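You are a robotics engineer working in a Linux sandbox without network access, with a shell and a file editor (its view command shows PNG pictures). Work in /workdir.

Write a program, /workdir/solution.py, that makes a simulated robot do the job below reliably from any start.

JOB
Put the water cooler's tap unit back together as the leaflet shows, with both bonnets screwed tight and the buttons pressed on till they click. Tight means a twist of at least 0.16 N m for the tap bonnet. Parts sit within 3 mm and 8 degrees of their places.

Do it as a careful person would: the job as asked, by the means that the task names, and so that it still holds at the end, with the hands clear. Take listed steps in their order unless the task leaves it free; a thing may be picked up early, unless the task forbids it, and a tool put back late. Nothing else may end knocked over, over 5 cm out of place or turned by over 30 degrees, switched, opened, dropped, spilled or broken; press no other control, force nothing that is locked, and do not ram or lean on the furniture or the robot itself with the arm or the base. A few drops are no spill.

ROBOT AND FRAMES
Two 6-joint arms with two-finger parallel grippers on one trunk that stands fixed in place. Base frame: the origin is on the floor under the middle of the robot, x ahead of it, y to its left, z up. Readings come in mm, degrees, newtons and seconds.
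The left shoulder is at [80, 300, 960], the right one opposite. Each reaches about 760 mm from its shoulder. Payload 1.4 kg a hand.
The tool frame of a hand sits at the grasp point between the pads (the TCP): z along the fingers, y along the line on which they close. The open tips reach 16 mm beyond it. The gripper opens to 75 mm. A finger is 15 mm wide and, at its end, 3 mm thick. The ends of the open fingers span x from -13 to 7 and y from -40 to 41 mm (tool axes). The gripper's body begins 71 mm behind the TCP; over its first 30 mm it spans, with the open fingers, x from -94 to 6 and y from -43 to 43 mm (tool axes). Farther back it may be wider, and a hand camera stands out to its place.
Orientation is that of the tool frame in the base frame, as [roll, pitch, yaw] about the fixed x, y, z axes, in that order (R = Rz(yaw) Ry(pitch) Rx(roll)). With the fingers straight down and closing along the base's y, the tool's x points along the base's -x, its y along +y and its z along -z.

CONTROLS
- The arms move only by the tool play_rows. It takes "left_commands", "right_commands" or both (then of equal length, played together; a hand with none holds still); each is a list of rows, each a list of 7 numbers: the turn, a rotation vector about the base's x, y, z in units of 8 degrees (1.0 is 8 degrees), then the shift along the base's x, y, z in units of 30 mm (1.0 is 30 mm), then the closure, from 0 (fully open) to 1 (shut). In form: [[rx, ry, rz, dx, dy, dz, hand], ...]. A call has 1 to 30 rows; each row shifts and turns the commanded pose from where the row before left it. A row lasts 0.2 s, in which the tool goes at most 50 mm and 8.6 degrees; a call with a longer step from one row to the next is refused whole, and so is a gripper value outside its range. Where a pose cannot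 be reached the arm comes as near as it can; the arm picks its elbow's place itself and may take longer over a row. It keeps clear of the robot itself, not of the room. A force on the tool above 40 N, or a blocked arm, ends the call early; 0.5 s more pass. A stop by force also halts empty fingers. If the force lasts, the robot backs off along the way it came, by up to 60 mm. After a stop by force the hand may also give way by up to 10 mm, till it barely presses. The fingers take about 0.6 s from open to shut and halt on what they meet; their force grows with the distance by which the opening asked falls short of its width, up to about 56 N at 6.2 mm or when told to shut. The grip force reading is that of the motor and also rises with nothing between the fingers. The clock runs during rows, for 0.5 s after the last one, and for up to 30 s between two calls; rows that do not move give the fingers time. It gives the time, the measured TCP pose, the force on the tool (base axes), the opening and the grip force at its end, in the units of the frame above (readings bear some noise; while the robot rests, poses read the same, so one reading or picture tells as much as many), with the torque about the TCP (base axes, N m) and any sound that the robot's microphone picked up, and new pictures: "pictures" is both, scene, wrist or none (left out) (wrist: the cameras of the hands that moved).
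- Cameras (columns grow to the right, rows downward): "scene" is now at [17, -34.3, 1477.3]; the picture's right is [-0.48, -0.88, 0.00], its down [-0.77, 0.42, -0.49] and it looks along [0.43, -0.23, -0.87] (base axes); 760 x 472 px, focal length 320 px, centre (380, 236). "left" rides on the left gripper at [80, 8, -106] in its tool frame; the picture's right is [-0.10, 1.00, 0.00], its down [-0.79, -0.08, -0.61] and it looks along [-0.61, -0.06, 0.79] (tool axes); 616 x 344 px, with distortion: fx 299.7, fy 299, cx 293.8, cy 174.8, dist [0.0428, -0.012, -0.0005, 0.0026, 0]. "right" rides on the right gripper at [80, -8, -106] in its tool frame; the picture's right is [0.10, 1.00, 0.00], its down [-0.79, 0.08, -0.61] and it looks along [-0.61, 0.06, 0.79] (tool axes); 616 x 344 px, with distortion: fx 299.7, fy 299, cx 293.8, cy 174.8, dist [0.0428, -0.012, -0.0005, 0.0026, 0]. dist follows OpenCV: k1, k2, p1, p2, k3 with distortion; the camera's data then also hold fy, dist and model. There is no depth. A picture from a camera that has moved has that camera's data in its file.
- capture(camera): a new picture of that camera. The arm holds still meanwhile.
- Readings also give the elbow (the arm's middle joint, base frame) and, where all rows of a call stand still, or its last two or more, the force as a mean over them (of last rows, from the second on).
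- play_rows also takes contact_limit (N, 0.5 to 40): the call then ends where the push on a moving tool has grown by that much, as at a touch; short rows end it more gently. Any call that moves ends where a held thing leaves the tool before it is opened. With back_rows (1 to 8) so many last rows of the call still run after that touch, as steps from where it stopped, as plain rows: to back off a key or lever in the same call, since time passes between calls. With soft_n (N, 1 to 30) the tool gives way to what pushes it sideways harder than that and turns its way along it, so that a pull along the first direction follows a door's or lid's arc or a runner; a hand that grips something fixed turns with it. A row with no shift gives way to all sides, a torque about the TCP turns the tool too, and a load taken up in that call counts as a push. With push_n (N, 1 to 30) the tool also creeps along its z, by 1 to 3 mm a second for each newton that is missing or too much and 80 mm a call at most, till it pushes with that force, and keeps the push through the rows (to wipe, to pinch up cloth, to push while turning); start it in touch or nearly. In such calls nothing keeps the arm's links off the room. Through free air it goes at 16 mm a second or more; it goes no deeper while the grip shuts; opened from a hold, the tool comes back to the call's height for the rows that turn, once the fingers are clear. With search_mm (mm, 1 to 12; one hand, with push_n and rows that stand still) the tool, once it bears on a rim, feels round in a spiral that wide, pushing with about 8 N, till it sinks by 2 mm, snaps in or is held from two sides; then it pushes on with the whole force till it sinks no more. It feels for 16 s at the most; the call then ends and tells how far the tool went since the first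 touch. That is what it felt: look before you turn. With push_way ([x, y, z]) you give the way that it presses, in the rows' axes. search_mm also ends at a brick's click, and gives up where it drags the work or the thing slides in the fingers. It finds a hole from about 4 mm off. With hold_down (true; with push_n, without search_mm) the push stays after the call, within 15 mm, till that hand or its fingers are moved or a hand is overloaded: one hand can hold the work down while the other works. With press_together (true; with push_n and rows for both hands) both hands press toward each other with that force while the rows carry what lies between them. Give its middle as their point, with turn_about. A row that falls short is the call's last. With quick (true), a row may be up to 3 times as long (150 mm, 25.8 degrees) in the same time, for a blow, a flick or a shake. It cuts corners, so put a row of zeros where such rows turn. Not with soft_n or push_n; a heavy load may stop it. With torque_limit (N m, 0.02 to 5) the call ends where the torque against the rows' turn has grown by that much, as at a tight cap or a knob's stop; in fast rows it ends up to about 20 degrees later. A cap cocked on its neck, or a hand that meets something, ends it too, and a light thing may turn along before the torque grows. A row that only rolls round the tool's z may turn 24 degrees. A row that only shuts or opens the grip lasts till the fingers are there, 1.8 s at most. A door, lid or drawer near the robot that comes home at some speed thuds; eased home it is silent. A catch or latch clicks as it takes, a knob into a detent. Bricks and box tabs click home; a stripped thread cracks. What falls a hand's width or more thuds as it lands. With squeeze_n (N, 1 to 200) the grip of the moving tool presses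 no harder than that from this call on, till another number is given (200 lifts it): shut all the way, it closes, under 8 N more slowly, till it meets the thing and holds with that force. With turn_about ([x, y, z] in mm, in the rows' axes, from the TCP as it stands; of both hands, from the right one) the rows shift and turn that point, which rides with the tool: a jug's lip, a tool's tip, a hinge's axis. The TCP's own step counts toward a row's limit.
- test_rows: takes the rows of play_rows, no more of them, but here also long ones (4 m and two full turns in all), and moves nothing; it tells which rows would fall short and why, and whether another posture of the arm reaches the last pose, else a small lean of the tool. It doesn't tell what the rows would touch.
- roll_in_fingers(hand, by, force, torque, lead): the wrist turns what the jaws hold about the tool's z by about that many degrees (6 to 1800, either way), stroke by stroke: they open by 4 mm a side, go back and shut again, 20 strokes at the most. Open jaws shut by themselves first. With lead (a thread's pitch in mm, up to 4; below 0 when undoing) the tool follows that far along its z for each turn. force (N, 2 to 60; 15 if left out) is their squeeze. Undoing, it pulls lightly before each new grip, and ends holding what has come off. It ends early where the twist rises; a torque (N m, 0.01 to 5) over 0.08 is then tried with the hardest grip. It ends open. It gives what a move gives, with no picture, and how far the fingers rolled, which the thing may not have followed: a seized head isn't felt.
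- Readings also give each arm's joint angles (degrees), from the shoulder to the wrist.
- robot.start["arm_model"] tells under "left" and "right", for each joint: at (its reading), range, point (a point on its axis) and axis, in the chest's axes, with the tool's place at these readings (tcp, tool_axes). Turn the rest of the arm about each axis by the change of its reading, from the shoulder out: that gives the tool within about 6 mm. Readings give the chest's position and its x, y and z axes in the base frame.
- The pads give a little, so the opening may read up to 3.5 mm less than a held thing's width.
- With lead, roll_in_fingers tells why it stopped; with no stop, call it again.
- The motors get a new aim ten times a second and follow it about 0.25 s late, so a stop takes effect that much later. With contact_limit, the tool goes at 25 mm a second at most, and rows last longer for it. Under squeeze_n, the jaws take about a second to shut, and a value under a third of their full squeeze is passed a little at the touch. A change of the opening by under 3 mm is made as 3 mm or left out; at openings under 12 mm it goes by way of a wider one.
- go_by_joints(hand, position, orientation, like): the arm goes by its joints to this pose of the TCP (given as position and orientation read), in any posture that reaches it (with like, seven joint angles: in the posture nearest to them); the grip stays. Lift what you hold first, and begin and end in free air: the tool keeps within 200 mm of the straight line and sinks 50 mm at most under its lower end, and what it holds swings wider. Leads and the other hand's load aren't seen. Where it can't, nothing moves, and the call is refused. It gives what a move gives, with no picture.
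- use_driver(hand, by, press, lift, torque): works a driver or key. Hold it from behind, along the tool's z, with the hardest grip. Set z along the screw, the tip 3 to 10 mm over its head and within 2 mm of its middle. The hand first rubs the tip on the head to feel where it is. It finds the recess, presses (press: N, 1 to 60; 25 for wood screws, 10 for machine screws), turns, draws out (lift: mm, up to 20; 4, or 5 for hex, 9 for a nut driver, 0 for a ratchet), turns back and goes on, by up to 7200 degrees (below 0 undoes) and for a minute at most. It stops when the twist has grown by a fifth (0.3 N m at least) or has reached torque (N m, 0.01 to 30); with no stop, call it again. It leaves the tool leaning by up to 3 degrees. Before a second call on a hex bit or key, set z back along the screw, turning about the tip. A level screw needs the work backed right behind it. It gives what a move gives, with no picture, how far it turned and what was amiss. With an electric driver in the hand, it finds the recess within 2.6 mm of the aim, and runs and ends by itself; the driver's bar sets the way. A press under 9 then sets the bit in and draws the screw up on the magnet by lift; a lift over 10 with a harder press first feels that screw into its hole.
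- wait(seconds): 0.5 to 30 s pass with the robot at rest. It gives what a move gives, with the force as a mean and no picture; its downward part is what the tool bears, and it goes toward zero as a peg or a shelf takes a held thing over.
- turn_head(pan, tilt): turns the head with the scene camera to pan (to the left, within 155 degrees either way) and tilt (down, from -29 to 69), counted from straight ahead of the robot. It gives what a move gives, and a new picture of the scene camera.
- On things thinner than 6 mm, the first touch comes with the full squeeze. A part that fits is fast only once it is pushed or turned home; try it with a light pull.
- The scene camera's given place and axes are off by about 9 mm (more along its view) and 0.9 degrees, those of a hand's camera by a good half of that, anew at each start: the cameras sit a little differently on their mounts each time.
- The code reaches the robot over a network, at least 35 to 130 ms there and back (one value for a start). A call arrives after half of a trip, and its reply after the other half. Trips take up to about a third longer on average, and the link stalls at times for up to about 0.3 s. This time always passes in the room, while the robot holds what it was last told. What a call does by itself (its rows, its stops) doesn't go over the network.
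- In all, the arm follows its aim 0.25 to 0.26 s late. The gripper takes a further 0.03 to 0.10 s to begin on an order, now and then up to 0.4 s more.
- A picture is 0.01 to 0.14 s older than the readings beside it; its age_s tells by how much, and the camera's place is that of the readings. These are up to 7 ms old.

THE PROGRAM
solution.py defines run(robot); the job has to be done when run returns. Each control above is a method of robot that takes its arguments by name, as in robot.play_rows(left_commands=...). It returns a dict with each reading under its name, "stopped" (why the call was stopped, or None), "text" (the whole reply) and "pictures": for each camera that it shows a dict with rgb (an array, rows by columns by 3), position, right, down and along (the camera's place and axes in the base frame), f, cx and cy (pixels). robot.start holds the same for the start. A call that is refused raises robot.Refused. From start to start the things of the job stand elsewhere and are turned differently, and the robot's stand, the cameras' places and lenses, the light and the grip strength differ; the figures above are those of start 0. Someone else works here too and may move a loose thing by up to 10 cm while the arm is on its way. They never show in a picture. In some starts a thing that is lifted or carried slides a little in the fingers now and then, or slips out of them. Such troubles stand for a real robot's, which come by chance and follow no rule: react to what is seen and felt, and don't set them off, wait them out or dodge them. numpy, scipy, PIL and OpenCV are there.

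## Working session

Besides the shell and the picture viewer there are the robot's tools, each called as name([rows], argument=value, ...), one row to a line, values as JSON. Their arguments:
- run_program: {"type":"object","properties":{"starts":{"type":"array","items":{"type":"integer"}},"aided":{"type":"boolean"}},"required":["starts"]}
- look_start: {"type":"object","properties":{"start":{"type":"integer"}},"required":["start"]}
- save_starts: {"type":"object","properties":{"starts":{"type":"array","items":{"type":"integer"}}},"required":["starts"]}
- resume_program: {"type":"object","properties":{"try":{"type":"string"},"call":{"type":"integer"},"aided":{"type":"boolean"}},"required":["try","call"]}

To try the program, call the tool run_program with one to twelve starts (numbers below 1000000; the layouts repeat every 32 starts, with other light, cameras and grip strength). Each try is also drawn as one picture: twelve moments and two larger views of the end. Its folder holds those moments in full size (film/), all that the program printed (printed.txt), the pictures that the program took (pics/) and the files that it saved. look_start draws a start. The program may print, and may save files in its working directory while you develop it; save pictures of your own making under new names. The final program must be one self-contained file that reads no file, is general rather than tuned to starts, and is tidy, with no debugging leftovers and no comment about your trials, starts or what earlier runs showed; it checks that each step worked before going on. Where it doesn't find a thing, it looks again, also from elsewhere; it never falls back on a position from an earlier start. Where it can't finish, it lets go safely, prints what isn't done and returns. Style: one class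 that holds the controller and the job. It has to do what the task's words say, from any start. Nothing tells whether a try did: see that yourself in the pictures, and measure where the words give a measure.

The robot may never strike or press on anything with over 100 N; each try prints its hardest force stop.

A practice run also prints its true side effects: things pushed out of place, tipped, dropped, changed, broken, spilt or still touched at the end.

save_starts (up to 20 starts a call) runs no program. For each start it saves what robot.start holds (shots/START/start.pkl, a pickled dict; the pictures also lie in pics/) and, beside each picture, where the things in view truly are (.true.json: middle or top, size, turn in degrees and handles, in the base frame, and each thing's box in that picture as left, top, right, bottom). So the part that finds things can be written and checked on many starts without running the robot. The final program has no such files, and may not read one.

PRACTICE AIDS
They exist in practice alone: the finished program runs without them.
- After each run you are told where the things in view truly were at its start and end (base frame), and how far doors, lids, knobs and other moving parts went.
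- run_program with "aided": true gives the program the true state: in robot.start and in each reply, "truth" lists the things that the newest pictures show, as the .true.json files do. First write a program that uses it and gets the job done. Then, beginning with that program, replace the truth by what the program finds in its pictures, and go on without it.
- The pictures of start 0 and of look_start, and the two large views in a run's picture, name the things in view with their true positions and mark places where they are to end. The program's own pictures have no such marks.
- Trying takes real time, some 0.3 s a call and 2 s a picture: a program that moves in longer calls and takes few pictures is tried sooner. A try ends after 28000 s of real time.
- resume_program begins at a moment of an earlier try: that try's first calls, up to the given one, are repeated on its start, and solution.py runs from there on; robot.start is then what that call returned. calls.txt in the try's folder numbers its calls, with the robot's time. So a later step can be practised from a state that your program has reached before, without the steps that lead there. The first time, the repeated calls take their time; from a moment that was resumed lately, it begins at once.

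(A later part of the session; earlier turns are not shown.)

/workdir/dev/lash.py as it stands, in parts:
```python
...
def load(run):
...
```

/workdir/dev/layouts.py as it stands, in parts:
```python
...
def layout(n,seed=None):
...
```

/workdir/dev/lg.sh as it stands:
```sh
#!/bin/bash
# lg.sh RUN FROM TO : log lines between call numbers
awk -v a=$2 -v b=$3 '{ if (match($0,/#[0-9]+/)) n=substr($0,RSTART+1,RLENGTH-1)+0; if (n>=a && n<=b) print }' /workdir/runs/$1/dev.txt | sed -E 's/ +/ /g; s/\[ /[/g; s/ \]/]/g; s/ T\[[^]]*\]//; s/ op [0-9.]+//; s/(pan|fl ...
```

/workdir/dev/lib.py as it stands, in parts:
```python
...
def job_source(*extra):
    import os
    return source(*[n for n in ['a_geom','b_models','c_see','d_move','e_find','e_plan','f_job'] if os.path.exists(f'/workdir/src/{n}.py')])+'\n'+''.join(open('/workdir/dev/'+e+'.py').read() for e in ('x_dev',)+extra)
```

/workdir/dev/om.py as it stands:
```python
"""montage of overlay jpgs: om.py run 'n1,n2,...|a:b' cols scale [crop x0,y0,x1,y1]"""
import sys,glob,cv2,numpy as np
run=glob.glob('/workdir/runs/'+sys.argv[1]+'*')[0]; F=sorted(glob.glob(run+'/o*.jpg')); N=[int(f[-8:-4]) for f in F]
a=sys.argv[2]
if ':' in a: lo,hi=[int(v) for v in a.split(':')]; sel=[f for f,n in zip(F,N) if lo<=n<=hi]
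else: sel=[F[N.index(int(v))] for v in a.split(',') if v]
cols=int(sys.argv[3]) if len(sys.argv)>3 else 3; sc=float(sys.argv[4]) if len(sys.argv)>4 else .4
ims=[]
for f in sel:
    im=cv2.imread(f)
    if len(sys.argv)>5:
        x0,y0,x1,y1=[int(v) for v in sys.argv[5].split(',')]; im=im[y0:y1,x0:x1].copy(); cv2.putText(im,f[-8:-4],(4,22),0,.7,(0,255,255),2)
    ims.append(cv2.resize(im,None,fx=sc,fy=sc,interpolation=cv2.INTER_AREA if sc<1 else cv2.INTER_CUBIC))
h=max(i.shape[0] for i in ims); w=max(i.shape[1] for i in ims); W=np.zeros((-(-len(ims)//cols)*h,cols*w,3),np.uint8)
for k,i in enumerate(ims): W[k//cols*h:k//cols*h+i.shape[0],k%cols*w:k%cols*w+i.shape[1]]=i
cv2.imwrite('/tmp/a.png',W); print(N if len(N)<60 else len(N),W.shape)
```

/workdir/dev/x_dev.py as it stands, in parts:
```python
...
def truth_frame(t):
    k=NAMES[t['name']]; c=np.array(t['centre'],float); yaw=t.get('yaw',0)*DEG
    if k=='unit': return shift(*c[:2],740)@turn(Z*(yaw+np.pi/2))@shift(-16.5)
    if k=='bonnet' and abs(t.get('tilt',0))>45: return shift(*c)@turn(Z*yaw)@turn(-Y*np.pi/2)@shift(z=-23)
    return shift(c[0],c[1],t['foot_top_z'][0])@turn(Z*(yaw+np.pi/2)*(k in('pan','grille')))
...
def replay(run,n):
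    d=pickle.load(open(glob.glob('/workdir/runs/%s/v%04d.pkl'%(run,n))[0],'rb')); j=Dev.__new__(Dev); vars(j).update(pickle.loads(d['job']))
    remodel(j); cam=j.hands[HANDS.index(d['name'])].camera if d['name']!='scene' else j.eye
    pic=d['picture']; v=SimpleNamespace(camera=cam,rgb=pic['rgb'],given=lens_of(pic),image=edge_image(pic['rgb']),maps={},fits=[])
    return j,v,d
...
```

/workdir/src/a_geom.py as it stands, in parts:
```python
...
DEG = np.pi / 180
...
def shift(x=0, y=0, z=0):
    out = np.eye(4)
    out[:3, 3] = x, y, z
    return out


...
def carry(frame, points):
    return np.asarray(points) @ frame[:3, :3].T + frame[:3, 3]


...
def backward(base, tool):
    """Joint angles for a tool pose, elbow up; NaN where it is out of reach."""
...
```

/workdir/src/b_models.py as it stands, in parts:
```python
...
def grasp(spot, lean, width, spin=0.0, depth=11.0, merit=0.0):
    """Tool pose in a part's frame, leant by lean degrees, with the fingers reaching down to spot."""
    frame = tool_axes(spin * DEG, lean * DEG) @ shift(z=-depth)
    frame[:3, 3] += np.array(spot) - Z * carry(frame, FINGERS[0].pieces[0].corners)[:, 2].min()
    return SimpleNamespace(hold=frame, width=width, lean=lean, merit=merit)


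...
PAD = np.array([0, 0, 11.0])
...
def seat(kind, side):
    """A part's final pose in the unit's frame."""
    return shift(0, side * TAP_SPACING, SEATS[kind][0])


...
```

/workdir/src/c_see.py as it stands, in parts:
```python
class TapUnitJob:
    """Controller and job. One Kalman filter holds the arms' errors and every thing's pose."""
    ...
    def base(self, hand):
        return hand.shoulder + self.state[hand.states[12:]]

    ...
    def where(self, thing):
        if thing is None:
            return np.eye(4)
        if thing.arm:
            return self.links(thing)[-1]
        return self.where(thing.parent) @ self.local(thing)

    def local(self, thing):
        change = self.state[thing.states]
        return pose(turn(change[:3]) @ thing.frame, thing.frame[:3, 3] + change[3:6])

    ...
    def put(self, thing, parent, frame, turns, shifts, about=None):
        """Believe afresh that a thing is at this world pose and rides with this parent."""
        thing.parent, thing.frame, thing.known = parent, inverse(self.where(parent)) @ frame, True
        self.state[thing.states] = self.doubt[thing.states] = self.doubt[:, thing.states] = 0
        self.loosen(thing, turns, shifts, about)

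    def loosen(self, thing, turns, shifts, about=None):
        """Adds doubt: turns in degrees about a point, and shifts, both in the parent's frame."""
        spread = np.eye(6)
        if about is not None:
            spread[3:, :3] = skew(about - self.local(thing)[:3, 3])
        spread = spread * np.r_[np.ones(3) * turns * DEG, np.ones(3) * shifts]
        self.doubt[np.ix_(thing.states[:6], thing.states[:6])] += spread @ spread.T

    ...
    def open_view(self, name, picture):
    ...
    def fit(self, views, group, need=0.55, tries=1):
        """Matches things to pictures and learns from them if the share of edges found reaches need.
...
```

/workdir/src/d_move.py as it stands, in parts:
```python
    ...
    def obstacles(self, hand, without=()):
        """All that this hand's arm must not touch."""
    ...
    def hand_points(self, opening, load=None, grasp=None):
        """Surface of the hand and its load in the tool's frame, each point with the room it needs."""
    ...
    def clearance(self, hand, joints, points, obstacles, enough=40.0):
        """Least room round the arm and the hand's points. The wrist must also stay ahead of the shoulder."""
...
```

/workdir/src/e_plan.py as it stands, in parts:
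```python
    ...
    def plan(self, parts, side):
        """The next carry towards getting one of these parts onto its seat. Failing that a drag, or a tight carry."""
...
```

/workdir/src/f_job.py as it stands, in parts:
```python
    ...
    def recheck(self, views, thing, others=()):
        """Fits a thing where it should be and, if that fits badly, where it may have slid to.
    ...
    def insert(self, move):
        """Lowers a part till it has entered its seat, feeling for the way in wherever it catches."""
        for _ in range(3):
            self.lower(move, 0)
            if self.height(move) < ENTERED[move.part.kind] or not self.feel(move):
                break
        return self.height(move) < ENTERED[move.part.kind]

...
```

View /tmp/a.png

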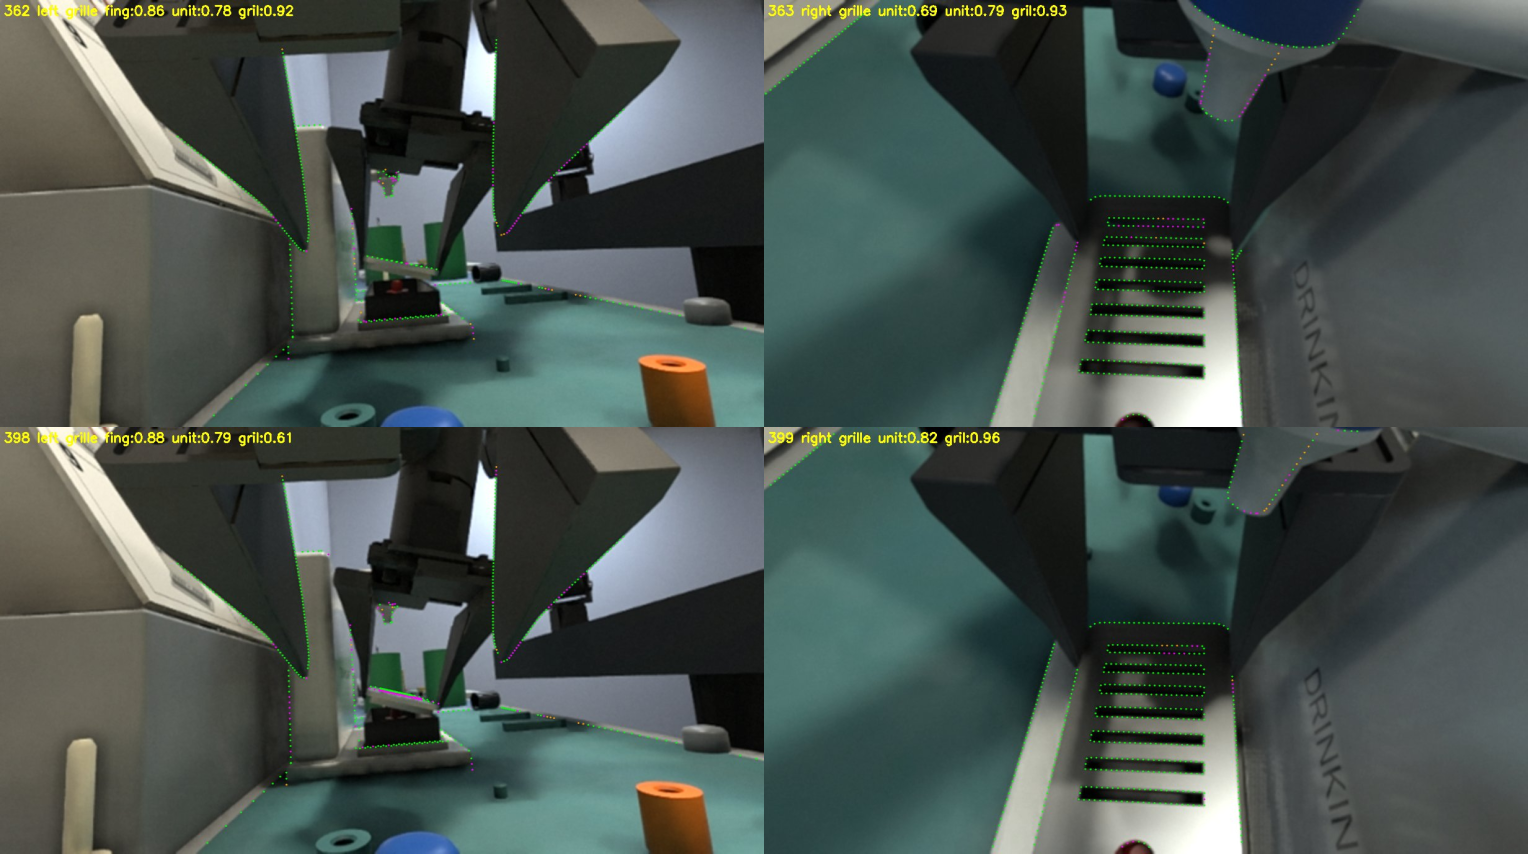

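```bash
cd /workdir && cat dev/layouts.py dev/room.py dev/lib.py dev/build.py; sed -n 1,140p src/a_geom.py
```

```text
"""offline planning over all layouts: layouts.py [list]"""
import sys,re
sys.path.insert(0,'/workdir/dev'); from lib import *
exec(job_source())
def log(*a): pass
def layout(n,seed=None):
    st=pickle.load(open('/workdir/shots/%d/start.pkl'%n,'rb'))
    class R: start=st; Refused=Exception
    j=Dev(Wrap(R))
    blk=open('/workdir/all_starts.txt').read().split('== ')[n+1].split('\n')[1:]; T=[]
    for l in blk:
        if '[' not in l: continue
        name=l[:l.index('[')].strip(); v=[float(x) for x in re.findall(r'-?\d+\.?\d*',l[l.index('['):])]
        if name in NAMES: T.append(dict(name=name,centre=v[:3],yaw=v[6],tilt=v[7],foot_top_z=v[8:10]))
    U=[t for t in T if t['name']=='cooler tap unit']; g=[t for t in T if t['name']=='drip grille']
    O=truth_frame(U[0]) if U else shift(g[0]['centre'][0]+158.5,g[0]['centre'][1]+105,740)
    j.put(j.mat,None,O,0,0); j.put(j.unit,j.mat,O,0,0)
    for t in T:
        k=NAMES[t['name']]
        if k=='unit': continue
        p=[p for p in j.parts if p.name.split()[0]==k and not p.known][0]; j.put(p,j.mat,truth_frame(t),0,0)
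    for h in j.hands:
        if seed is not None:
            e=np.random.default_rng(seed*7+h.side+1).normal(size=6)*JOINT_ERROR; f=forward(h.shoulder,TRUED_POSTURE)
            j.state[h.states[:6]]=e; j.state[h.states[12:]]=-joint_twists(f,f[-1,:3,3])[3:]@e
        j.note_posture(h,forward(h.shoulder,np.array([40*h.side,3,88,72,0,0])*DEG)[-1],75)
    return j
def simulate(j,show=True):
    out=[]
    for name,side in STEPS:
        parts=[p for p in j.parts if p.name==name and p.known and p.parent is j.mat]
        if not parts: out.append(name[:4]+':absent'); continue
        tag=''
        for k in range(4):
            try: m=TapUnitJob.plan(j,parts,side)
            except RuntimeError: out.append('%s:NONE%s'%(name[:4],[j.local(p)[:2,3].round().tolist() for p in parts])); m=None; break
            if j.leeway: tag+='L'
            if m.rating<12: tag+='(%.0f)'%m.rating
            if m.pull is not None:
                tag+='G%s'%m.pull[:2].round().tolist(); j.put(m.part,j.mat,shift(*m.pull)@j.where(m.part),0,0); m.part.drags+=1; continue
            if m.side is not None: break
            tag+='D'; j.put(m.part,j.mat,j.where(j.mat)@m.target,0,0)
        if tag: out.append(name[:4]+':'+tag)
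        j.put(m.part if m else parts[0],j.unit,j.where(j.unit)@seat(parts[0].kind,side),0,0)
        if name=='bonnet' and m:
            try: r=TapUnitJob.plan_strokes(j,m.part); (r[2]-r[3])/DEG<59 and out.append('stroke%.0f'%((r[2]-r[3])/DEG))
            except RuntimeError: out.append('stroke:NONE')
    return out
if __name__=='__main__':
    for n in map(int,sys.argv[1].split(',')):
        t=time.process_time(); j=layout(n,n+int(sys.argv[2]) if len(sys.argv)>2 else None); print(n,j.where(j.mat)[:2,3].round(),*simulate(j),'%.0fs'%(time.process_time()-t),flush=True)
import sys
sys.path.insert(0,'/workdir/dev'); from lib import *
exec(job_source())
def log(*a): pass
def draw(run,n,extra=()):
    j,v,d=replay(run,n); j.shots=[]
    j.fit([v],[j.unit,j.mat],.5)
    im=cv2.resize(bright(v.rgb),None,fx=1.25,fy=1.25,interpolation=cv2.INTER_CUBIC); M=j.where(j.mat)
    for k,(fr,c) in enumerate(SURROUNDINGS[:8]):
        c=carry(M@fr,c); lo=SURROUNDINGS[k][1]
        for a in range(len(c)):
            for b in range(a):
                if (np.abs(lo[a]-lo[b])>1e-6).sum()==1:
                    for u in j.pixels(v,np.linspace(c[a],c[b],int(np.linalg.norm(c[a]-c[b])/2)+2)):
                        if 0<u[0]<800 and 0<u[1]<500: cv2.circle(im,tuple(((u+.5)*1.25).astype(int).tolist()),1,[(255,0,0),(0,255,0),(255,0,255),(0,255,255)][k%4],-1)
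    if d['name']!='scene': im=np.ascontiguousarray(im[::-1,::-1])
    cv2.putText(im,'%s %d'%(run,n),(5,20),0,.6,(255,255,0),2); return im[:430,:770]
if __name__=='__main__':
    I=[draw(*(lambda r,n:(r,int(n)))(*a.split(':'))) for a in sys.argv[1:]]
    cv2.imwrite('/tmp/a.png',np.vstack([np.hstack(I[i:i+2]) for i in range(0,len(I),2)])[...,::-1])
import sys,pickle,time
sys.path.insert(0,'/workdir/dev')
from mont import load,mont,bright
import numpy as np
np.set_printoptions(precision=2,suppress=True,linewidth=220)
def source(*names): return ''.join(open('/workdir/src/'+n+'.py').read() for n in names)
def overlay(view,fits,sc=2,flip=True):
    import cv2
    im=cv2.resize(bright(view.rgb),None,fx=sc,fy=sc,interpolation=cv2.INTER_CUBIC)
    for pixels,normals,offsets,left,strength in fits:
        for p,n,o,l,s in zip(pixels,normals,offsets,left,strength):
            c=(0,255,0) if abs(l)<.8 and s>1.6 else (255,0,255) if s>1.6 else (255,160,0)
            u=((p+n*(o-l)+.5)*sc-.5); cv2.circle(im,tuple((u*8).astype(int).tolist()),8 if sc<3 else 12,c,-1,cv2.LINE_AA,3)
    return np.ascontiguousarray(im[::-1,::-1]) if flip and view.camera.name!='scene' else im
def plot(Y,w=1500,h=300,labels=None,lim=None,grid=0.5):
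    import cv2
    Y=np.array(Y,float); im=np.full((h,w,3),255,np.uint8); lo,hi=lim or (np.nanmin(Y),np.nanmax(Y))
    fy=lambda v:int(h-14-(v-lo)/(hi-lo+1e-9)*(h-24)); fx=lambda i:int(40+i*(w-50)/max(1,len(Y)-1))
    for g in np.arange(np.ceil(lo/grid)*grid,hi,grid): cv2.line(im,(40,fy(g)),(w,fy(g)),(210,210,210),1); cv2.putText(im,f'{g:.1f}',(2,fy(g)+4),0,.4,(0,0,0),1)
    C=[(255,0,0),(0,160,0),(0,0,255),(230,160,0),(200,0,200),(0,190,190),(0,0,0)]
    for k in range(Y.shape[1]):
        P=np.array([(fx(i),fy(v)) for i,v in enumerate(Y[:,k])]); cv2.polylines(im,[P],False,C[k%7],1,cv2.LINE_AA)
        for p in P: cv2.circle(im,tuple(p.tolist()),2,C[k%7],-1)
    for i,l in enumerate(labels or []): cv2.putText(im,l,(fx(i)-3,h-2),0,.4,(0,0,0),1)
    return im
def job_source(*extra):
    import os
    return source(*[n for n in ['a_geom','b_models','c_see','d_move','e_find','e_plan','f_job'] if os.path.exists(f'/workdir/src/{n}.py')])+'\n'+''.join(open('/workdir/dev/'+e+'.py').read() for e in ('x_dev',)+extra)
import sys
names=['a_geom','b_models','c_see','d_move','e_find','e_plan','f_job']
import os
s=''.join(open(f'/workdir/src/{n}.py').read() for n in names if os.path.exists(f'/workdir/src/{n}.py'))
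for t in sys.argv[1:]: s+='\n\n'+open(f'/workdir/dev/{t}.py').read()
open('/workdir/solution.py','w').write(s); compile(s,'solution.py','exec'); print(len(s.split('\n')),'lines')
"""Reassembles the tap unit of a water cooler with two soft arms and their cameras.

Lengths are in mm, angles in radians unless a name says otherwise, poses are 4 x 4 matrices.
"""
from itertools import product
from types import SimpleNamespace

import cv2
import numpy as np
from scipy.spatial import ConvexHull
from scipy.spatial.transform import Rotation

DEG = np.pi / 180
X, Y, Z = np.eye(3)
HANDS = ('left', 'right')
TABLE = 740.0


# ---------------------------------------------------------------- poses

def skew(v):
    return np.array([[0, -v[2], v[1]], [v[2], 0, -v[0]], [-v[1], v[0], 0]])


def turn(vector):
    """Pose that turns by a rotation vector."""
    angle, out = np.linalg.norm(vector), np.eye(4)
    if angle > 1e-12:
        k = skew(vector) / angle
        out[:3, :3] += np.sin(angle) * k + (1 - np.cos(angle)) * k @ k
    return out


def shift(x=0, y=0, z=0):
    out = np.eye(4)
    out[:3, 3] = x, y, z
    return out


def pose(rotation, position):
    out = shift(*position)
    out[:3, :3] = rotation[:3, :3]
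    return out


def inverse(frame):
    return pose(frame[:3, :3].T, -frame[:3, 3] @ frame[:3, :3])


def carry(frame, points):
    return np.asarray(points) @ frame[:3, :3].T + frame[:3, 3]


def rotation_vector(frame):
    return Rotation.from_matrix(frame[:3, :3]).as_rotvec()


def unit(v):
    return v / np.maximum(np.linalg.norm(v, axis=-1, keepdims=True), 1e-9)


def wrap(angle):
    return (angle + np.pi) % (2 * np.pi) - np.pi


def azimuth(v):
    return np.arctan2(v[1], v[0])


def tool_axes(heading, lean, roll=0.0):
    """Tool that points down, leant forward by lean along heading, then rolled about itself."""
    return turn(Z * heading) @ turn(Y * (np.pi - lean)) @ turn(Z * roll)


# ---------------------------------------------------------------- the arm

JOINT_AXES = np.array([Z, Y, Y, Y, X, Z])
LINKS = np.array([[0, 0, 0], [20, 0, 0], [0, 0, 264], [-60, 0, 245], [0, 0, 74], [0, 0, 0]])
WRIST_TO_TCP = np.array([44.0, 0, 166.2])
JOINT_LOW = np.array([-140, -85, 22, -86, -84, -115]) * DEG
JOINT_HIGH = np.array([140, 115, 170, 86, 84, 115]) * DEG


def forward(base, joints):
    """Frames of the six joints, then that of the tool."""
    frames = [shift(*base)]
    for link, axis, angle in zip(LINKS, JOINT_AXES, joints):
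        frames.append(frames[-1] @ pose(turn(axis * angle), link))
    return np.array(frames[1:] + [frames[-1] @ shift(*WRIST_TO_TCP)])


def joint_twists(frames, about):
    """Turn and shift of a point on the tool per radian of each joint, as columns."""
    axes = np.einsum('jab,jb->ja', frames[:6, :3, :3], JOINT_AXES)
    return np.vstack([axes.T, np.cross(axes, about - frames[:6, :3, 3]).T])


def backward(base, tool):
    """Joint angles for a tool pose, elbow up; NaN where it is out of reach."""
    wrist = carry(tool, -WRIST_TO_TCP) - base
    heading = azimuth(wrist)
    axes = turn(-Z * heading) @ tool
    pitch = np.arctan2(axes[0, 2], axes[2, 2]) % (2 * np.pi)
    out = np.hypot(*wrist[:2]) - LINKS[1, 0] - LINKS[4, 2] * np.sin(pitch)
    up = wrist[2] - LINKS[4, 2] * np.cos(pitch)
    upper, fore = np.linalg.norm(LINKS[2:4], axis=1)
    cosine = (out ** 2 + up ** 2 - upper ** 2 - fore ** 2) / (2 * upper * fore)
    if abs(cosine) > 1:
        return np.full(6, np.nan)
    bend = np.arccos(cosine)
    shoulder = np.arctan2(out, up) - np.arctan2(fore * np.sin(bend), upper + fore * cosine)
    elbow = bend - np.arctan2(LINKS[3, 0], LINKS[3, 2])
    return np.array([heading, shoulder, elbow, pitch - shoulder - elbow,
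                     -np.arcsin(np.clip(axes[1, 2], -1, 1)), np.arctan2(axes[1, 0], axes[1, 1])])


def slack(joints):
    """Angle left to the nearest joint limit; below zero for an impossible posture."""
    return np.nan_to_num(np.minimum(joints - JOINT_LOW, JOINT_HIGH - joints), nan=-1).min()


# ---------------------------------------------------------------- shapes

def ring(radius, z, sides=24):
    angle = np.arange(sides) * 2 * np.pi / sides
    return np.column_stack([np.cos(angle) * radius * 1.005, np.sin(angle) * radius * 1.005,
                            np.full(sides, z)])


def lathe(*profile, sides=24):
    """Corners of a round piece given as (radius, height) pairs."""
    return np.vstack([ring(radius, z, sides) for radius, z in profile])


def oblong(x, y, z, corner=0.0):
    """Outline of a level rectangle over the ranges x and y, with round corners."""
    points = []
    for quarter, (i, j) in enumerate(((1, 1), (0, 1), (0, 0), (1, 0))):
        for angle in (quarter + np.linspace(0, 1, 4 if corner else 1)) * np.pi / 2:
            points.append([x[i] + corner * (np.cos(angle) + 1 - 2 * i),
```

```bash
cd /workdir && export OMP_NUM_THREADS=1 OPENBLAS_NUM_THREADS=1 && cat > dev/trays.py <<'E'
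"""tray grasps over layouts: trays.py list [seed]"""
import sys
sys.path.insert(0,'/workdir/dev'); from layouts import *
def body(j,hand,tool,opening,part):
    P=j.hand_points(opening); q=backward(j.base(hand),tool); O=j.obstacles(hand,[part]); tips=P[:,3]==0
    return j.clearance(hand,q,P[tips],O,20),j.clearance(hand,q,P[~tips],O,30),q/DEG
for n in map(int,sys.argv[1].split(',')):
    j=layout(n,n+int(sys.argv[2]) if len(sys.argv)>2 else None); out=[]
    for name in ('pan','float','grille'):
        p=[p for p in j.parts if p.name==name][0]; tag=''
        if not p.known: out.append(name+' absent'); continue
        for k in range(4):
            try: m=TapUnitJob.plan(j,[p],0)
            except RuntimeError: m=None; break
            if m.pull is not None: tag+='G'; j.put(p,j.mat,shift(*m.pull)@j.where(p),0,0); p.drags+=1; continue
            if m.side is not None: break
            tag+='D'; j.put(p,j.mat,j.where(j.mat)@m.target,0,0)
        if m and name!='float':
            T=m.target@m.grasp.hold; t,b,q=body(j,m.hand,j.where(j.unit)@T,m.grasp.width+6,p)
            out.append('%s%s %s r%.0f at%s z%s t%.0f body %.1f q3 %.0f q5 %.0f |'%(name[:2],tag+'L'*bool(j.leeway),m.hand.name[0],m.rating,carry(T,PAD)[:2].round().astype(int).tolist(),(T[:2,2]*10).round().astype(int).tolist(),np.arccos(m.target[2,2])/DEG,b,q[2],q[4]))
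        elif not m: out.append(name+' NONE')
        j.put(p,j.unit,j.where(j.unit)@seat(name,0),0,0)
    print(n,j.where(j.mat)[:2,3].round().astype(int).tolist(),*out,flush=True)
E
time python3 dev/trays.py $(seq -s, 0 31) 0
```

```text
0 [594, -120] pa l r20 at[-17, 84] z[9, 0] t14 body 15.3 q3 63 q5 -33 | gr r r17 at[-4, -73] z[3, 3] t18 body 14.4 q3 78 q5 -20 |
1 [494, 80] pa l r19 at[-31, 68] z[2, -3] t10 body 17.5 q3 111 q5 18 | grD l r17 at[-4, 73] z[3, -3] t18 body 14.4 q3 112 q5 17 |
2 [592, -20] pa l r20 at[-17, 84] z[9, 0] t14 body 15.3 q3 103 q5 -29 | gr r r14 at[-6, -73] z[4, 3] t23 body 15.5 q3 60 q5 -15 |
3 [594, -20] pa l r20 at[-17, 84] z[9, 0] t14 body 15.3 q3 90 q5 -25 | gr r r15 at[-4, -73] z[3, 3] t18 body 14.4 q3 81 q5 -16 |
4 [594, -20] pa l r20 at[-17, 84] z[9, 0] t14 body 15.3 q3 102 q5 -25 | gr r r16 at[-4, -73] z[3, 3] t18 body 14.4 q3 70 q5 -16 |
5 [394, -20] pa r r18 at[-34, -68] z[2, 7] t18 body 17.5 q3 149 q5 -34 | gr r r15 at[-3, -73] z[2, 7] t14 body 11.0 q3 136 q5 -43 |
6 [494, 80] pa l r19 at[-31, 68] z[2, -3] t10 body 20.5 q3 115 q5 18 | grD l r17 at[-4, 73] z[3, -3] t18 body 14.4 q3 116 q5 18 |
7 [394, -20] paD r r18 at[-33, -68] z[1, 8] t14 body 16.8 q3 138 q5 -44 | gr r r14 at[-4, -73] z[3, 6] t18 body 12.7 q3 131 q5 -30 |
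8 [494, -20] pa r r18 at[-34, 68] z[3, 3] t18 body 13.3 q3 89 q5 -2 | gr r r16 at[-4, -73] z[3, 3] t18 body 14.4 q3 114 q5 -15 |
9 [494, -70] pa r r18 at[-34, 68] z[3, 3] t18 body 13.3 q3 94 q5 -5 | gr r r17 at[-4, -73] z[3, 3] t18 body 14.4 q3 109 q5 -18 |
10 [394, -20] pa r r19 at[-32, 68] z[2, 0] t14 body 12.9 q3 79 q5 11 | grL r r17 at[-3, 73] z[2, 0] t14 body 2.5 q3 69 q5 11 |
11 [494, -70] pa r r18 at[-34, -40] z[3, 3] t18 body 13.8 q3 109 q5 -11 | gr r r17 at[-4, -73] z[3, 3] t18 body 14.4 q3 106 q5 -18 |
12 [444, -20] pa r r18 at[-33, 0] z[3, 0] t18 body 13.7 q3 91 q5 13 | gr r r15 at[-4, -73] z[3, 6] t18 body 12.7 q3 125 q5 -30 |
13 [394, 30] pa l r16 at[-31, 68] z[2, -3] t10 body 20.5 q3 137 q5 15 | gr r r10 at[-4, -73] z[3, 6] t18 body 12.7 q3 131 q5 -27 |
14 [544, -20] pa l r19 at[-17, 84] z[9, 0] t14 body 15.3 q3 117 q5 -30 | gr r r16 at[-4, -73] z[3, 3] t18 body 14.4 q3 96 q5 -15 |
15 [544, 30] pa l r20 at[-17, 84] z[9, 0] t14 body 15.3 q3 129 q5 -25 | gr r r14 at[-4, -73] z[3, 3] t18 body 14.4 q3 90 q5 -13 |
16 [544, -20] pa r r18 at[-34, 68] z[3, 3] t18 body 13.3 q3 65 q5 -4 | gr r r16 at[-4, -73] z[3, 3] t18 body 14.4 q3 93 q5 -15 |
17 [394, -20] paD r r19 at[-32, 68] z[2, 0] t14 body 12.9 q3 76 q5 12 | gr r r14 at[-4, -73] z[3, 6] t18 body 12.7 q3 135 q5 -30 |
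18 [544, -120] pa r r19 at[-17, 84] z[9, 0] t14 body 15.3 q3 111 q5 34 | gr r r17 at[-4, -73] z[3, 3] t18 body 14.4 q3 102 q5 -19 |
19 [394, -20] pa r r19 at[-32, 68] z[2, 0] t14 body 12.9 q3 76 q5 11 | gr r r14 at[-4, -73] z[3, 6] t18 body 12.7 q3 131 q5 -31 |
20 [444, 80] pa l r19 at[-31, 68] z[2, -3] t10 body 20.5 q3 127 q5 18 | grD l r17 at[-4, 73] z[3, -3] t18 body 14.4 q3 127 q5 17 |
21 [544, -120] pa l r19 at[-17, 84] z[9, 0] t14 body 15.3 q3 97 q5 -38 | gr r r17 at[-4, -73] z[3, 3] t18 body 14.4 q3 93 q5 -20 |
22 [394, -20] pa r r18 at[-34, 40] z[2, 7] t18 body 15.9 q3 127 q5 -24 | gr r r13 at[-4, -73] z[3, 6] t18 body 12.7 q3 131 q5 -30 |
23 [494, -20] pa r r18 at[-33, -68] z[1, 8] t14 body 16.8 q3 116 q5 -45 | gr r r14 at[-4, -73] z[3, 3] t18 body 14.4 q3 108 q5 -14 |
24 [494, 30] pa r r18 at[-34, -40] z[3, 3] t18 body 13.8 q3 95 q5 -6 | gr r r13 at[-4, -73] z[3, 3] t18 body 14.4 q3 101 q5 -13 |
25 [544, 30] pa l r20 at[-17, 84] z[9, 0] t14 body 15.3 q3 120 q5 -24 | gr r r11 at[-4, -55] z[3, 3] t18 body 10.1 q3 87 q5 -13 |
26 [394, -20] paD r r19 at[-32, 68] z[2, 0] t14 body 12.9 q3 77 q5 12 | gr r r14 at[-3, -73] z[2, 7] t14 body 11.0 q3 136 q5 -42 |
27 [444, 30] pa r r19 at[-33, -68] z[1, 8] t14 body 16.8 q3 125 q5 -40 | gr r r12 at[-4, -73] z[3, 6] t18 body 12.7 q3 119 q5 -27 |
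28 [394, 30] pa r r17 at[-34, 0] z[2, 8] t18 body 12.2 q3 130 q5 -28 | grD l r15 at[-4, 73] z[3, -6] t18 body 12.7 q3 131 q5 31 |
29 [494, 80] pa l r19 at[-31, 68] z[2, -3] t10 body 20.5 q3 114 q5 18 | gr r r10 at[-4, -73] z[3, 6] t18 body 12.7 q3 109 q5 -24 |
30 [544, 30] pa l r20 at[-17, 84] z[9, 0] t14 body 15.3 q3 122 q5 -26 | gr r r13 at[-4, -73] z[3, 3] t18 body 14.4 q3 95 q5 -13 |
31 [544, -120] pa r r20 at[-17, 84] z[9, 0] t14 body 15.3 q3 111 q5 31 | gr r r17 at[-4, -73] z[3, 3] t18 body 14.4 q3 94 q5 -20 |
real	1m52.751s
user	1m51.913s
sys	0m0.083s
```

```bash
cd /workdir && cp -r src /tmp/src_031 && bash dev/lg.sh 031_start71 0 420 150 | grep -vE "nudge|settle" | sed -n '14,80p'; bash dev/lg.sh 031_start68 330 520 150 | grep -vE "nudge|settle" | head -50
```

```text
 locate 11 plunger [(2.7, [284.0, 66.0, 766.0]), (2.6, [471.0, -153.0, 766.0])]
 locate 11 plunger [(2.6, [471.0, -153.0, 766.0]), (1.6, [421.0, -278.0, 766.0])]
 locate 11 grey button [(2.4, [424.0, -279.0, 748.0]), (0.8, [449.0, 372.0, 748.0])]
 locate 11 spring [(2.8, [380.0, -350.0, 749.0]), (2.0, [308.0, 2.0, 749.0])]
 locate 11 spring [(2.0, [308.0, 2.0, 749.0])]
 PLAN pan None left grasp 48 lean -20 rating 23.7 to [-140. 340. 0.] [0. 0. 1.] 2s
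 > take #38
 #42 L un71 un77 pa60 pa58 @mat [-186. 82.7 0.] ax[0. 0.] y4.5 d[-1. -1.4 -0.2] t0
 #44 L un84 pa39 pa46 @mat [-185.6 83. -0.] ax[0. 0.] y4.5 d[-0.7 -1.1 -0.3] t0
 #46 L un57 un59 pa69 @mat [-185.2 83.1 -0.] ax[0. 0.] y4.5 d[-0.3 -1. -0.3] t0
 #51 L un78 pa70 @left [-184. 74.1 42.8] ax[0.6 1.6] y-175.0 d[0.1 -0.8 0.6] t0
 > lay_down #51
 #55 L un99 pa69 @left [-140.7 336. 37.5] ax[0.3 1.3] y-179.6 d[0.2 -0.9 -2.7] t1
 #57 L un99 pa67 @left [-140.4 339.2 10.4] ax[0.1 -0.1] y180.0 d[-0.5 -2. -1.8] t1
 #62 L un99 pa82 @mat [-139.2 339.7 0.] ax[0. 0.] y-179.5 d[-0.3 -0.4 -0.2] t0
 PLAN pan 0 right grasp 26 lean 52 rating 18.3 to [-0.8 0. 19.] [-0.2 0. 1.] 1s
 > take #64
 #68 R un99 pa47 pa63 @mat [-138.5 342. -0.] ax[0. 0.] y-179.9 d[0.6 2. -0.3] t0
 #70 R un99 pa50 pa66 @mat [-138.1 343.9 -0.1] ax[0. 0.] y-179.8 d[0.9 3.8 -0.4] t0
 #72 R un95 pa66 @mat [-138.4 344.4 -0.1] ax[0. 0.] y-179.8 d[0.5 4.3 -0.4] t0
 #79 R un99 pa60 @right [-141. 323.2 24.7] ax[0.9 2.8] y0.1 d[1.2 3.7 -0.5] t3
 > mate #79
 #83 R un79 pa79 @right [2.9 -1. 48.] ax[-14.3 0.7] y-0.8 d[1. 4.2 -0.6] t14
 #88 L un83 pa54 R un71 un73 pa83 @right [0.3 -1.7 30.] ax[-13.8 0.2] y-0.3 d[0.5 4.5 -0.6] t14
 #93 L un85 pa65 R un58 un71 pa82 @right [2.4 -1.3 27.9] ax[-14. 0.] y-0.2 d[0.5 2.9 -0.7] t14
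 #97 L un86 pa58 R un76 pa79 @right [1.5 -0.1 28.3] ax[-13.5 -0.1] y-0.5 d[0.7 2.9 -0.3] t14
 #101 L un86 pa54 R un75 un74 pa82 @right [2.2 0.6 28.5] ax[-13.9 -0.] y-0.4 d[0.4 3.5 -0.1] t14
 #110 L un83 pa54 R un73 un73 pa78 @right [1.9 -0. 27.6] ax[-14.2 0.3] y0.1 d[-0.1 3. -0.] t14
 > tuck #122
 #126 L un82 pa54 R un76 pa78 @right [-0.2 1.3 23.6] ax[-13.2 0.] y-0.1 d[0.1 4.4 0.] t13
 #129 L un81 pa52 R un76 pa76 @right [-3.5 0.3 24.6] ax[-12.4 0.4] y-0.0 d[-0.1 4.5 0.1] t12
 NOTHOME pan behind [-2.7 -3.] above [5.8 6.9] 
 #132 L un82 pa55 R un82 pa81 @right [0. 1.4 33.5] ax[-12.8 0.2] y-0.4 d[0.3 4.6 -0.] t13
 #142 L un84 pa57 R un75 pa80 @right [1.6 0.2 29.2] ax[-13.4 0.5] y-0.0 d[0.7 3.4 -0.4] t14
 #144 L un83 pa54 R un72 un71 pa81 @right [1.6 0.3 29.2] ax[-13.5 0.5] y-0.0 d[0.7 4.5 -0.4] t14
 > feel #152
 > tuck #162
 #166 L un81 pa55 R un71 un77 pa76 @right [-0.9 2.4 21.9] ax[-11.7 0.5] y0.1 d[0.6 4.7 -0.6] t12
 NOTHOME pan behind [-0.4 -0.3] above [3.2 4.7] 
 #169 L un84 pa59 R un70 un80 pa69 @right [2.2 3.3 32.4] ax[-12.2 1.1] y-0.1 d[0.6 4.7 -1.1] t12
 #179 L un86 pa62 R un76 pa71 @right [2.9 1. 29.1] ax[-11.9 0.5] y-0.1 d[1.3 4.3 -1.4] t12
 #189 L un86 pa61 R un75 pa69 @right [3. 0.4 29.5] ax[-11.6 1.] y-0.3 d[0.5 4.8 -1.] t12
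 #198 L un86 pa56 R un74 un69 pa75 @right [2.1 0.4 28.8] ax[-13.4 0.3] y-0.1 d[1.3 4.7 -0.8] t14
 #203 L un84 pa58 R un73 un69 pa77 @right [2.1 0.6 29.1] ax[-13.4 0.2] y-0.1 d[1.2 3.9 -1.4] t14
 > feel #210
 > feel #218
 > tuck #222
 #226 L un81 pa52 R un80 pa73 @right [-0.4 -2. 23.2] ax[-12.9 0.7] y-0.3 d[0.8 4.4 -1.3] t13
 #230 L un82 pa60 R un78 pa74 @right [-2. -3. 25.] ax[-12.5 1.1] y-0.3 d[0.3 4.5 -1.6] t13
 NOTHOME pan behind [-0.6 -1.9] above [5.2 8.] 
 #233 L un84 pa58 R un79 pa73 @right [0.2 -2. 32.4] ax[-12.7 0.9] y-0.7 d[0.4 4.5 -1.2] t13
 #242 L un84 pa55 R un75 pa74 @right [1.1 1.7 29.7] ax[-13.5 -0.1] y0.0 d[1.1 5. -0.9] t14
 #250 L un83 pa60 R un73 un70 pa75 @right [3.3 -0.7 28.5] ax[-14.1 0.6] y-0.0 d[1.2 4.8 -1.1] t14
 #253 L un84 pa56 R un65 un69 pa73 @right [2.7 0.1 28.1] ax[-13.8 0.6] y-0.1 d[0.7 5.6 -1.5] t14
 #263 L un84 pa59 R un74 un70 pa72 @right [1.2 1. 28.6] ax[-13.6 0.3] y0.0 d[1.2 4.4 -1.] t14
 > feel #275
 > tuck #282
 #286 L un81 pa58 R un80 pa70 @right [-0.4 -1.3 21.7] ax[-12.4 1.6] y0.1 d[0.9 4.5 -0.9] t13
 NOTHOME pan behind [0.7 -0.1] above [1.2 5.5] 
 TROUBLE #287 the pan did not go home
 TROUBLE #288 found no place to lay the pan down
 TROUBLE #289 found no place to lay the pan down
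 TROUBLE #289 found no place to lay the pan down
 TROUBLE #289 found no place to lay the pan down
 TROUBLE #289 found no place to lay the pan down
 TROUBLE #289 found no place to lay the pan down
 TROUBLE #289 found no place to lay the pan down
 #331 L un79 gr91 R un74 un75 gr99 @right [-3.5 1. 45.9] ax[-15. 0.6] y179.7 d[-0.9 -0.4 0.3] t15
 #341 L un80 gr92 R un77 gr99 @right [-2.5 0.6 46.8] ax[-15.1 0.8] y179.7 d[-1. 0.3 0.1] t16
 #351 L un75 gr93 R un81 gr99 @right [-3.3 1.7 46.3] ax[-15.6 1.2] y-179.9 d[-0.8 -0.5 -0.3] t16
 > feel #362
 > tuck #370
 #374 L un80 gr94 R un76 gr99 @right [-3. 0.7 42.1] ax[-15.9 0.8] y179.6 d[-0.5 -0.5 0.4] t16
 NOTHOME grille behind [-0.3 -1.] above [3.1 5.] @unit [-1.3 0.7 12.] ax[0. 0.] y-0.3 d[-1.6 -0.6 -0.3] t0
 TROUBLE #375 the grille did not go home
 > lay_down #376
 #380 R un99 gr98 @right [-156.3 -103.3 51.8] ax[-0.9 -0.2] y-179.8 d[-1.3 -0.6 -0.7] t1
 #382 R un99 gr99 @right [-158.5 -104.5 18.3] ax[-0.3 -0.] y-179.7 d[-1.5 -0.8 -1.2] t0
 #388 R un99 gr99 @mat [-158.7 -104.8 9.8] ax[0. 0.] y-179.9 d[-0.7 -0.1 -0.7] t0
 PLAN grille 0 right grasp 30 lean -20 rating 14.1 to [-1.2 0. 38.8] [-0.3 0. 1.] 1s
 > take #389
 #392 R un97 gr99 @mat [-158.7 -104.1 9.8] ax[0. 0.] y-179.8 d[-0.7 0.7 -0.7] t0
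 #394 R un99 gr99 @mat [-158.8 -104. 9.7] ax[0. 0.] y-179.8 d[-0.8 0.8 -0.8] t0
 #397 R un99 gr99 @mat [-158.7 -104.4 9.7] ax[0. 0.] y-179.8 d[-0.7 0.4 -0.8] t0
 #404 R un99 gr98 @right [-159.8 -113. 55.5] ax[-0.2 0.8] y179.8 d[-0.9 -0.1 -1.] t1
 > mate #404
 #406 R un66 un74 gr99 @right [-3.7 -7.2 62.7] ax[-17.2 1.6] y179.7 d[-0.3 0.1 -0.] t17
 #411 L un76 gr91 R un76 gr98 @right [-7.2 2.3 43.5] ax[-16.8 0.3] y179.9 d[-0.8 0.4 -0.2] t17
 #421 L un81 gr93 R un79 gr99 @right [-2.4 0.5 45.] ax[-17.9 1.] y179.7 d[-1.1 -0.4 0.3] t18
 #431 L un81 gr94 R un82 gr99 @right [-2.1 0.8 45.8] ax[-17.9 1.1] y179.7 d[-0.8 -0.1 0.1] t18
 #441 L un80 gr92 R un82 gr99 @right [-1.7 1.1 48.7] ax[-18.2 1.] y-179.9 d[-0.4 0.2 -0.1] t18
 #451 L un78 gr94 R un82 gr99 @right [-2.9 0.8 46.7] ax[-18.1 1.] y179.9 d[-0.6 -0.2 -0.1] t18
 > feel #465
 > tuck #473
 #477 L un85 gr91 R un67 un77 gr98 @right [-0.4 0.7 41.5] ax[-17.9 0.4] y179.1 d[-1. -0.2 -0.3] t18
 #481 L un83 gr90 R un80 gr98 @right [-1.6 1.8 42.6] ax[-17.9 0.1] y179.3 d[-0.2 -0.2 -0.1] t18
 NOTHOME grille behind [1.5 0.5] above [3.8 3.7] @unit [-1.4 0.7 12.] ax[0. 0.] y-0.3 d[-1.5 -0.2 -0.3] t0
 #484 L un86 gr89 R un81 gr98 @right [-0.2 2.6 48.] ax[-18.1 0.1] y179.1 d[-0.8 -0.4 0.3] t18
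 #491 L un82 gr91 R un80 gr99 @right [-2.8 1.5 46.9] ax[-18. 0.6] y179.7 d[-0.4 0.6 0.2] t18
 #501 L un86 gr81 R un80 gr99 @right [-1. 1. 49.] ax[-18.2 0.8] y179.8 d[-0.6 0.1 0.2] t18
 > feel #514
 > tuck #518
```

```bash
cd /workdir && rm -f /tmp/a.png; python3 dev/om.py 031_start71 109,110,285,286 2 0.62; cat > /tmp/t.py <<'E'
import sys
sys.path.insert(0,'/workdir/dev'); from lib import *
exec(job_source())
for n in (72,110,286):
    j,v,d=replay('031_start71',n)
    U=[t for t in d['truth'] if 'unit' in t['name']]; P=[t for t in d['truth'] if 'pan' in t['name']]
    p=[p for p in j.parts if p.name=='pan'][0]
    print(n,'unit',j.where(j.unit)[:3,3],truth_frame(U[0])[:3,3] if U else '',U[0]['yaw'] if U else '','pan',carry(j.where(p),p.model.middle),P[0]['centre'],j.local(p)[:3,3])
E
python3 /tmp/t.py
```

```text
76 (854, 1528, 3)
72 unit [393.1 -20.1 740. ]   pan [254.9 323.8 751.6] [254.0, 320.0, 752.0] [-138.2  343.9   -0.1]
110 unit [393. -20. 740.] [393.5 -20.  740. ] -90.0 pan [392.2 -20.3 778.8] [392.0, -23.0, 779.0] [-24.9 -27.8  78.1]
286 unit [392.9 -19.7 740. ] [393.5 -20.  740. ] -90.0 pan [389.3 -20.5 772.9] [389.0, -25.0, 774.0] [-24.2 -28.2  79.1]
```

View /tmp/a.png

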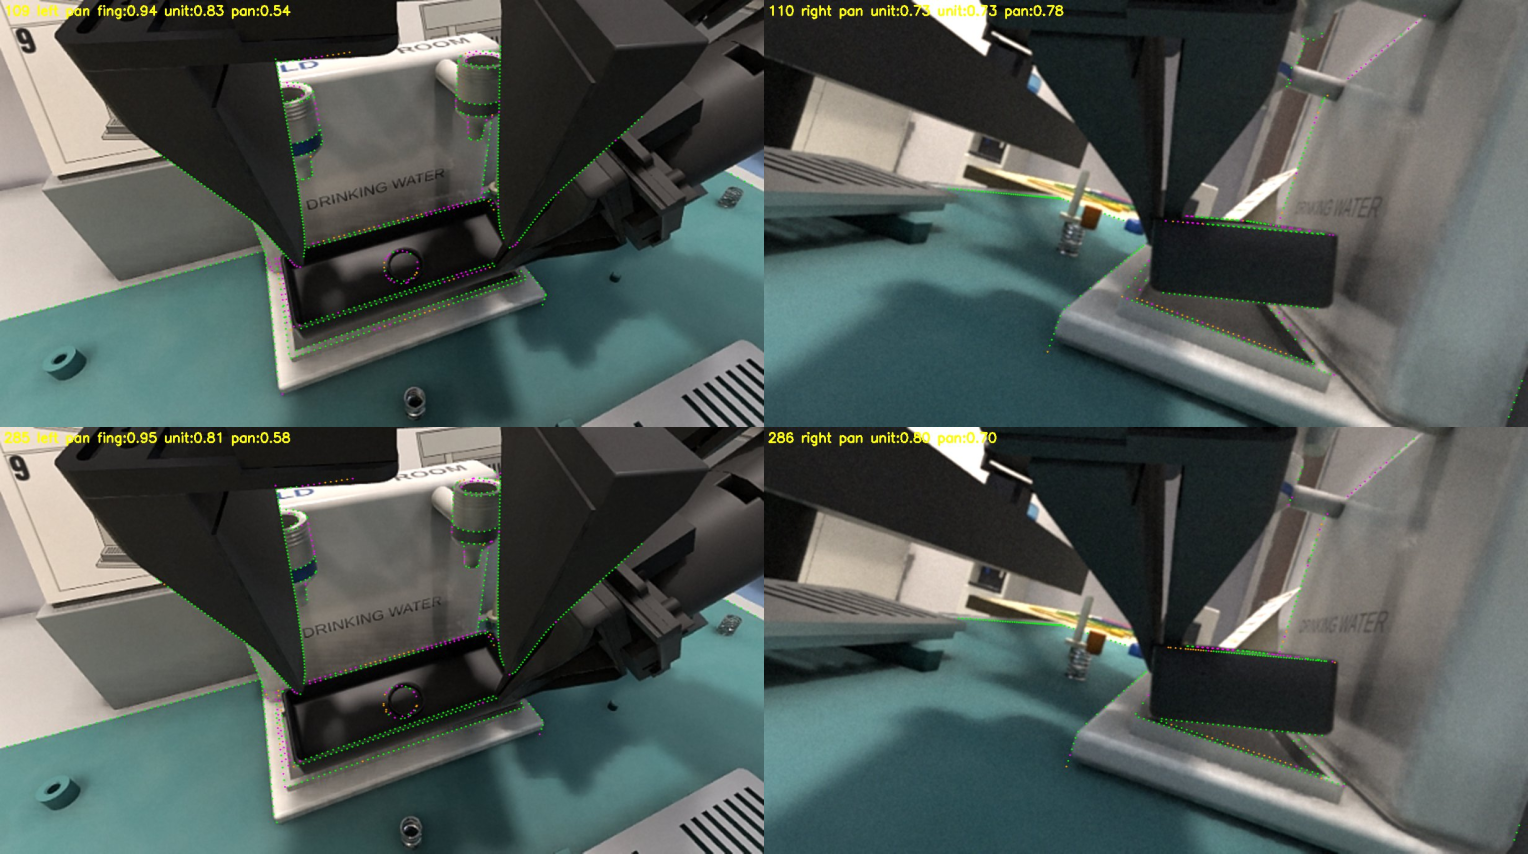

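```bash
cd /workdir && export OMP_NUM_THREADS=1 OPENBLAS_NUM_THREADS=1 && cat > /tmp/t.py <<'E'
import sys
sys.path.insert(0,'/workdir/dev'); from lib import *
exec(job_source())
def log(*a): pass
def pair(run,n,name,loose,tries=1):
    j,v,d=replay(run,n); j.shots=[]
    d2=pickle.load(open('/workdir/runs/%s/v%04d.pkl'%(run,n+1),'rb'))
    v2=TapUnitJob.open_view(j,d2['name'],d2['picture']); v2.fits=[]
    p=[p for p in j.parts if p.name==name][0]
    for w in (v,v2): j.recheck([w],j.unit,[j.mat])
    if loose: j.loosen(p,*loose,PAD)
    s=j.fit([v,v2],[p],.35,tries)
    P=[t for t in d['truth']+d2['truth'] if name in t['name']]; U=[t for t in d['truth']+d2['truth'] if 'unit' in t['name']]
    e=carry(j.where(p),p.model.middle)-P[0]['centre']-(j.where(j.unit)-truth_frame(U[0]))[:3,3]
    return '%.2f %s'%(s,e)
for run,name,ns in (('031_start71','pan',(87,92,96,109,125,143,188,285)),('031_start68','grille',(330,350,373,410)),('031_start74','grille',(362,372))):
    for n in ns:
        print(run,n,*[pair(run,n,name,l,t) for l,t in ((None,1),(((.3,1,.3),(1.5,.3,1.5)),1),(((.3,2,.3),(3,.3,3)),1),(((.3,2,.3),(3,.3,3)),3))],sep=' | ')
E
python3 /tmp/t.py
```

```text
031_start71 | 87 | 0.65 [ 1.   4.4 -0.6] | 0.68 [ 0.9  0.5 -0.1] | 0.66 [ 1.6  0.4 -1.3] | 0.66 [ 1.6  0.4 -1.3]
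031_start71 | 92 | 0.64 [ 0.8  5.8 -0.2] | 0.68 [0.7 2.1 0.2] | 0.62 [ 1.3 -0.1 -0.7] | 0.64 [ 1.  -0.3 -0.1]
031_start71 | 96 | 0.67 [ 1.2  2.9 -0.3] | 0.69 [ 1.1 -0.2  0.1] | 0.68 [ 1.1 -0.3  0.2] | 0.68 [ 1.1 -0.3  0.2]
031_start71 | 109 | 0.64 [ 0.5  3.1 -0. ] | 0.68 [ 0.5  2.5 -0.1] | 0.69 [ 0.4 -0.4  0.4] | 0.69 [ 0.4 -0.4  0.4]
031_start71 | 125 | 0.62 [1.7 3.4 0. ] | 0.66 [ 1.5 -0.3  0.5] | 0.67 [ 1.5 -0.5  0.5] | 0.67 [ 1.5 -0.5  0.5]
031_start71 | 143 | 0.64 [ 1.3  3.4 -0.4] | 0.65 [1.2 0.1 0. ] | 0.69 [ 1.2 -0.6  0.1] | 0.69 [ 1.2 -0.5  0.1]
031_start71 | 188 | 0.65 [ 1.1  4.6 -1. ] | 0.64 [ 1.1  2.2 -0.7] | 0.65 [ 1.   0.4 -0.6] | 0.69 [ 1.  -0.  -0.5]
031_start71 | 285 | 0.62 [ 1.6  4.1 -0.9] | 0.64 [ 1.4 -0.4 -0.3] | 0.64 [ 1.3 -0.5 -0.3] | 0.64 [ 1.4 -0.5 -0.3]
031_start68 | 330 | 0.96 [0.8 0.1 0.3] | 0.96 [0.8 0.1 0.2] | 0.96 [0.8 0.1 0.2] | 0.96 [0.8 0.1 0.2]
031_start68 | 350 | 0.97 [ 1.  -0.1  0.7] | 0.97 [ 0.9 -0.1  0.7] | 0.96 [ 0.9 -0.1  0.7] | 0.96 [ 0.9 -0.1  0.7]
031_start68 | 373 | 0.97 [ 1.2 -0.2  0.4] | 0.97 [ 1.2 -0.2  0.4] | 0.96 [ 1.2 -0.2  0.4] | 0.96 [ 1.2 -0.2  0.4]
031_start68 | 410 | 0.95 [ 1.   0.4 -0.2] | 0.95 [ 1.   0.4 -0.2] | 0.95 [ 1.   0.4 -0.2] | 0.95 [ 1.   0.4 -0.2]
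031_start74 | 362 | 0.93 [0.3 0.4 0.3] | 0.93 [0.3 0.4 0.1] | 0.94 [0.3 0.5 0.1] | 0.94 [0.3 0.5 0.1]
031_start74 | 372 | 0.84 [ 0.4 -1.   0.8] | 0.86 [ 0.3 -1.1  0.9] | 0.85 [ 0.3 -1.1  0.9] | 0.85 [ 0.3 -1.1  0.9]
```

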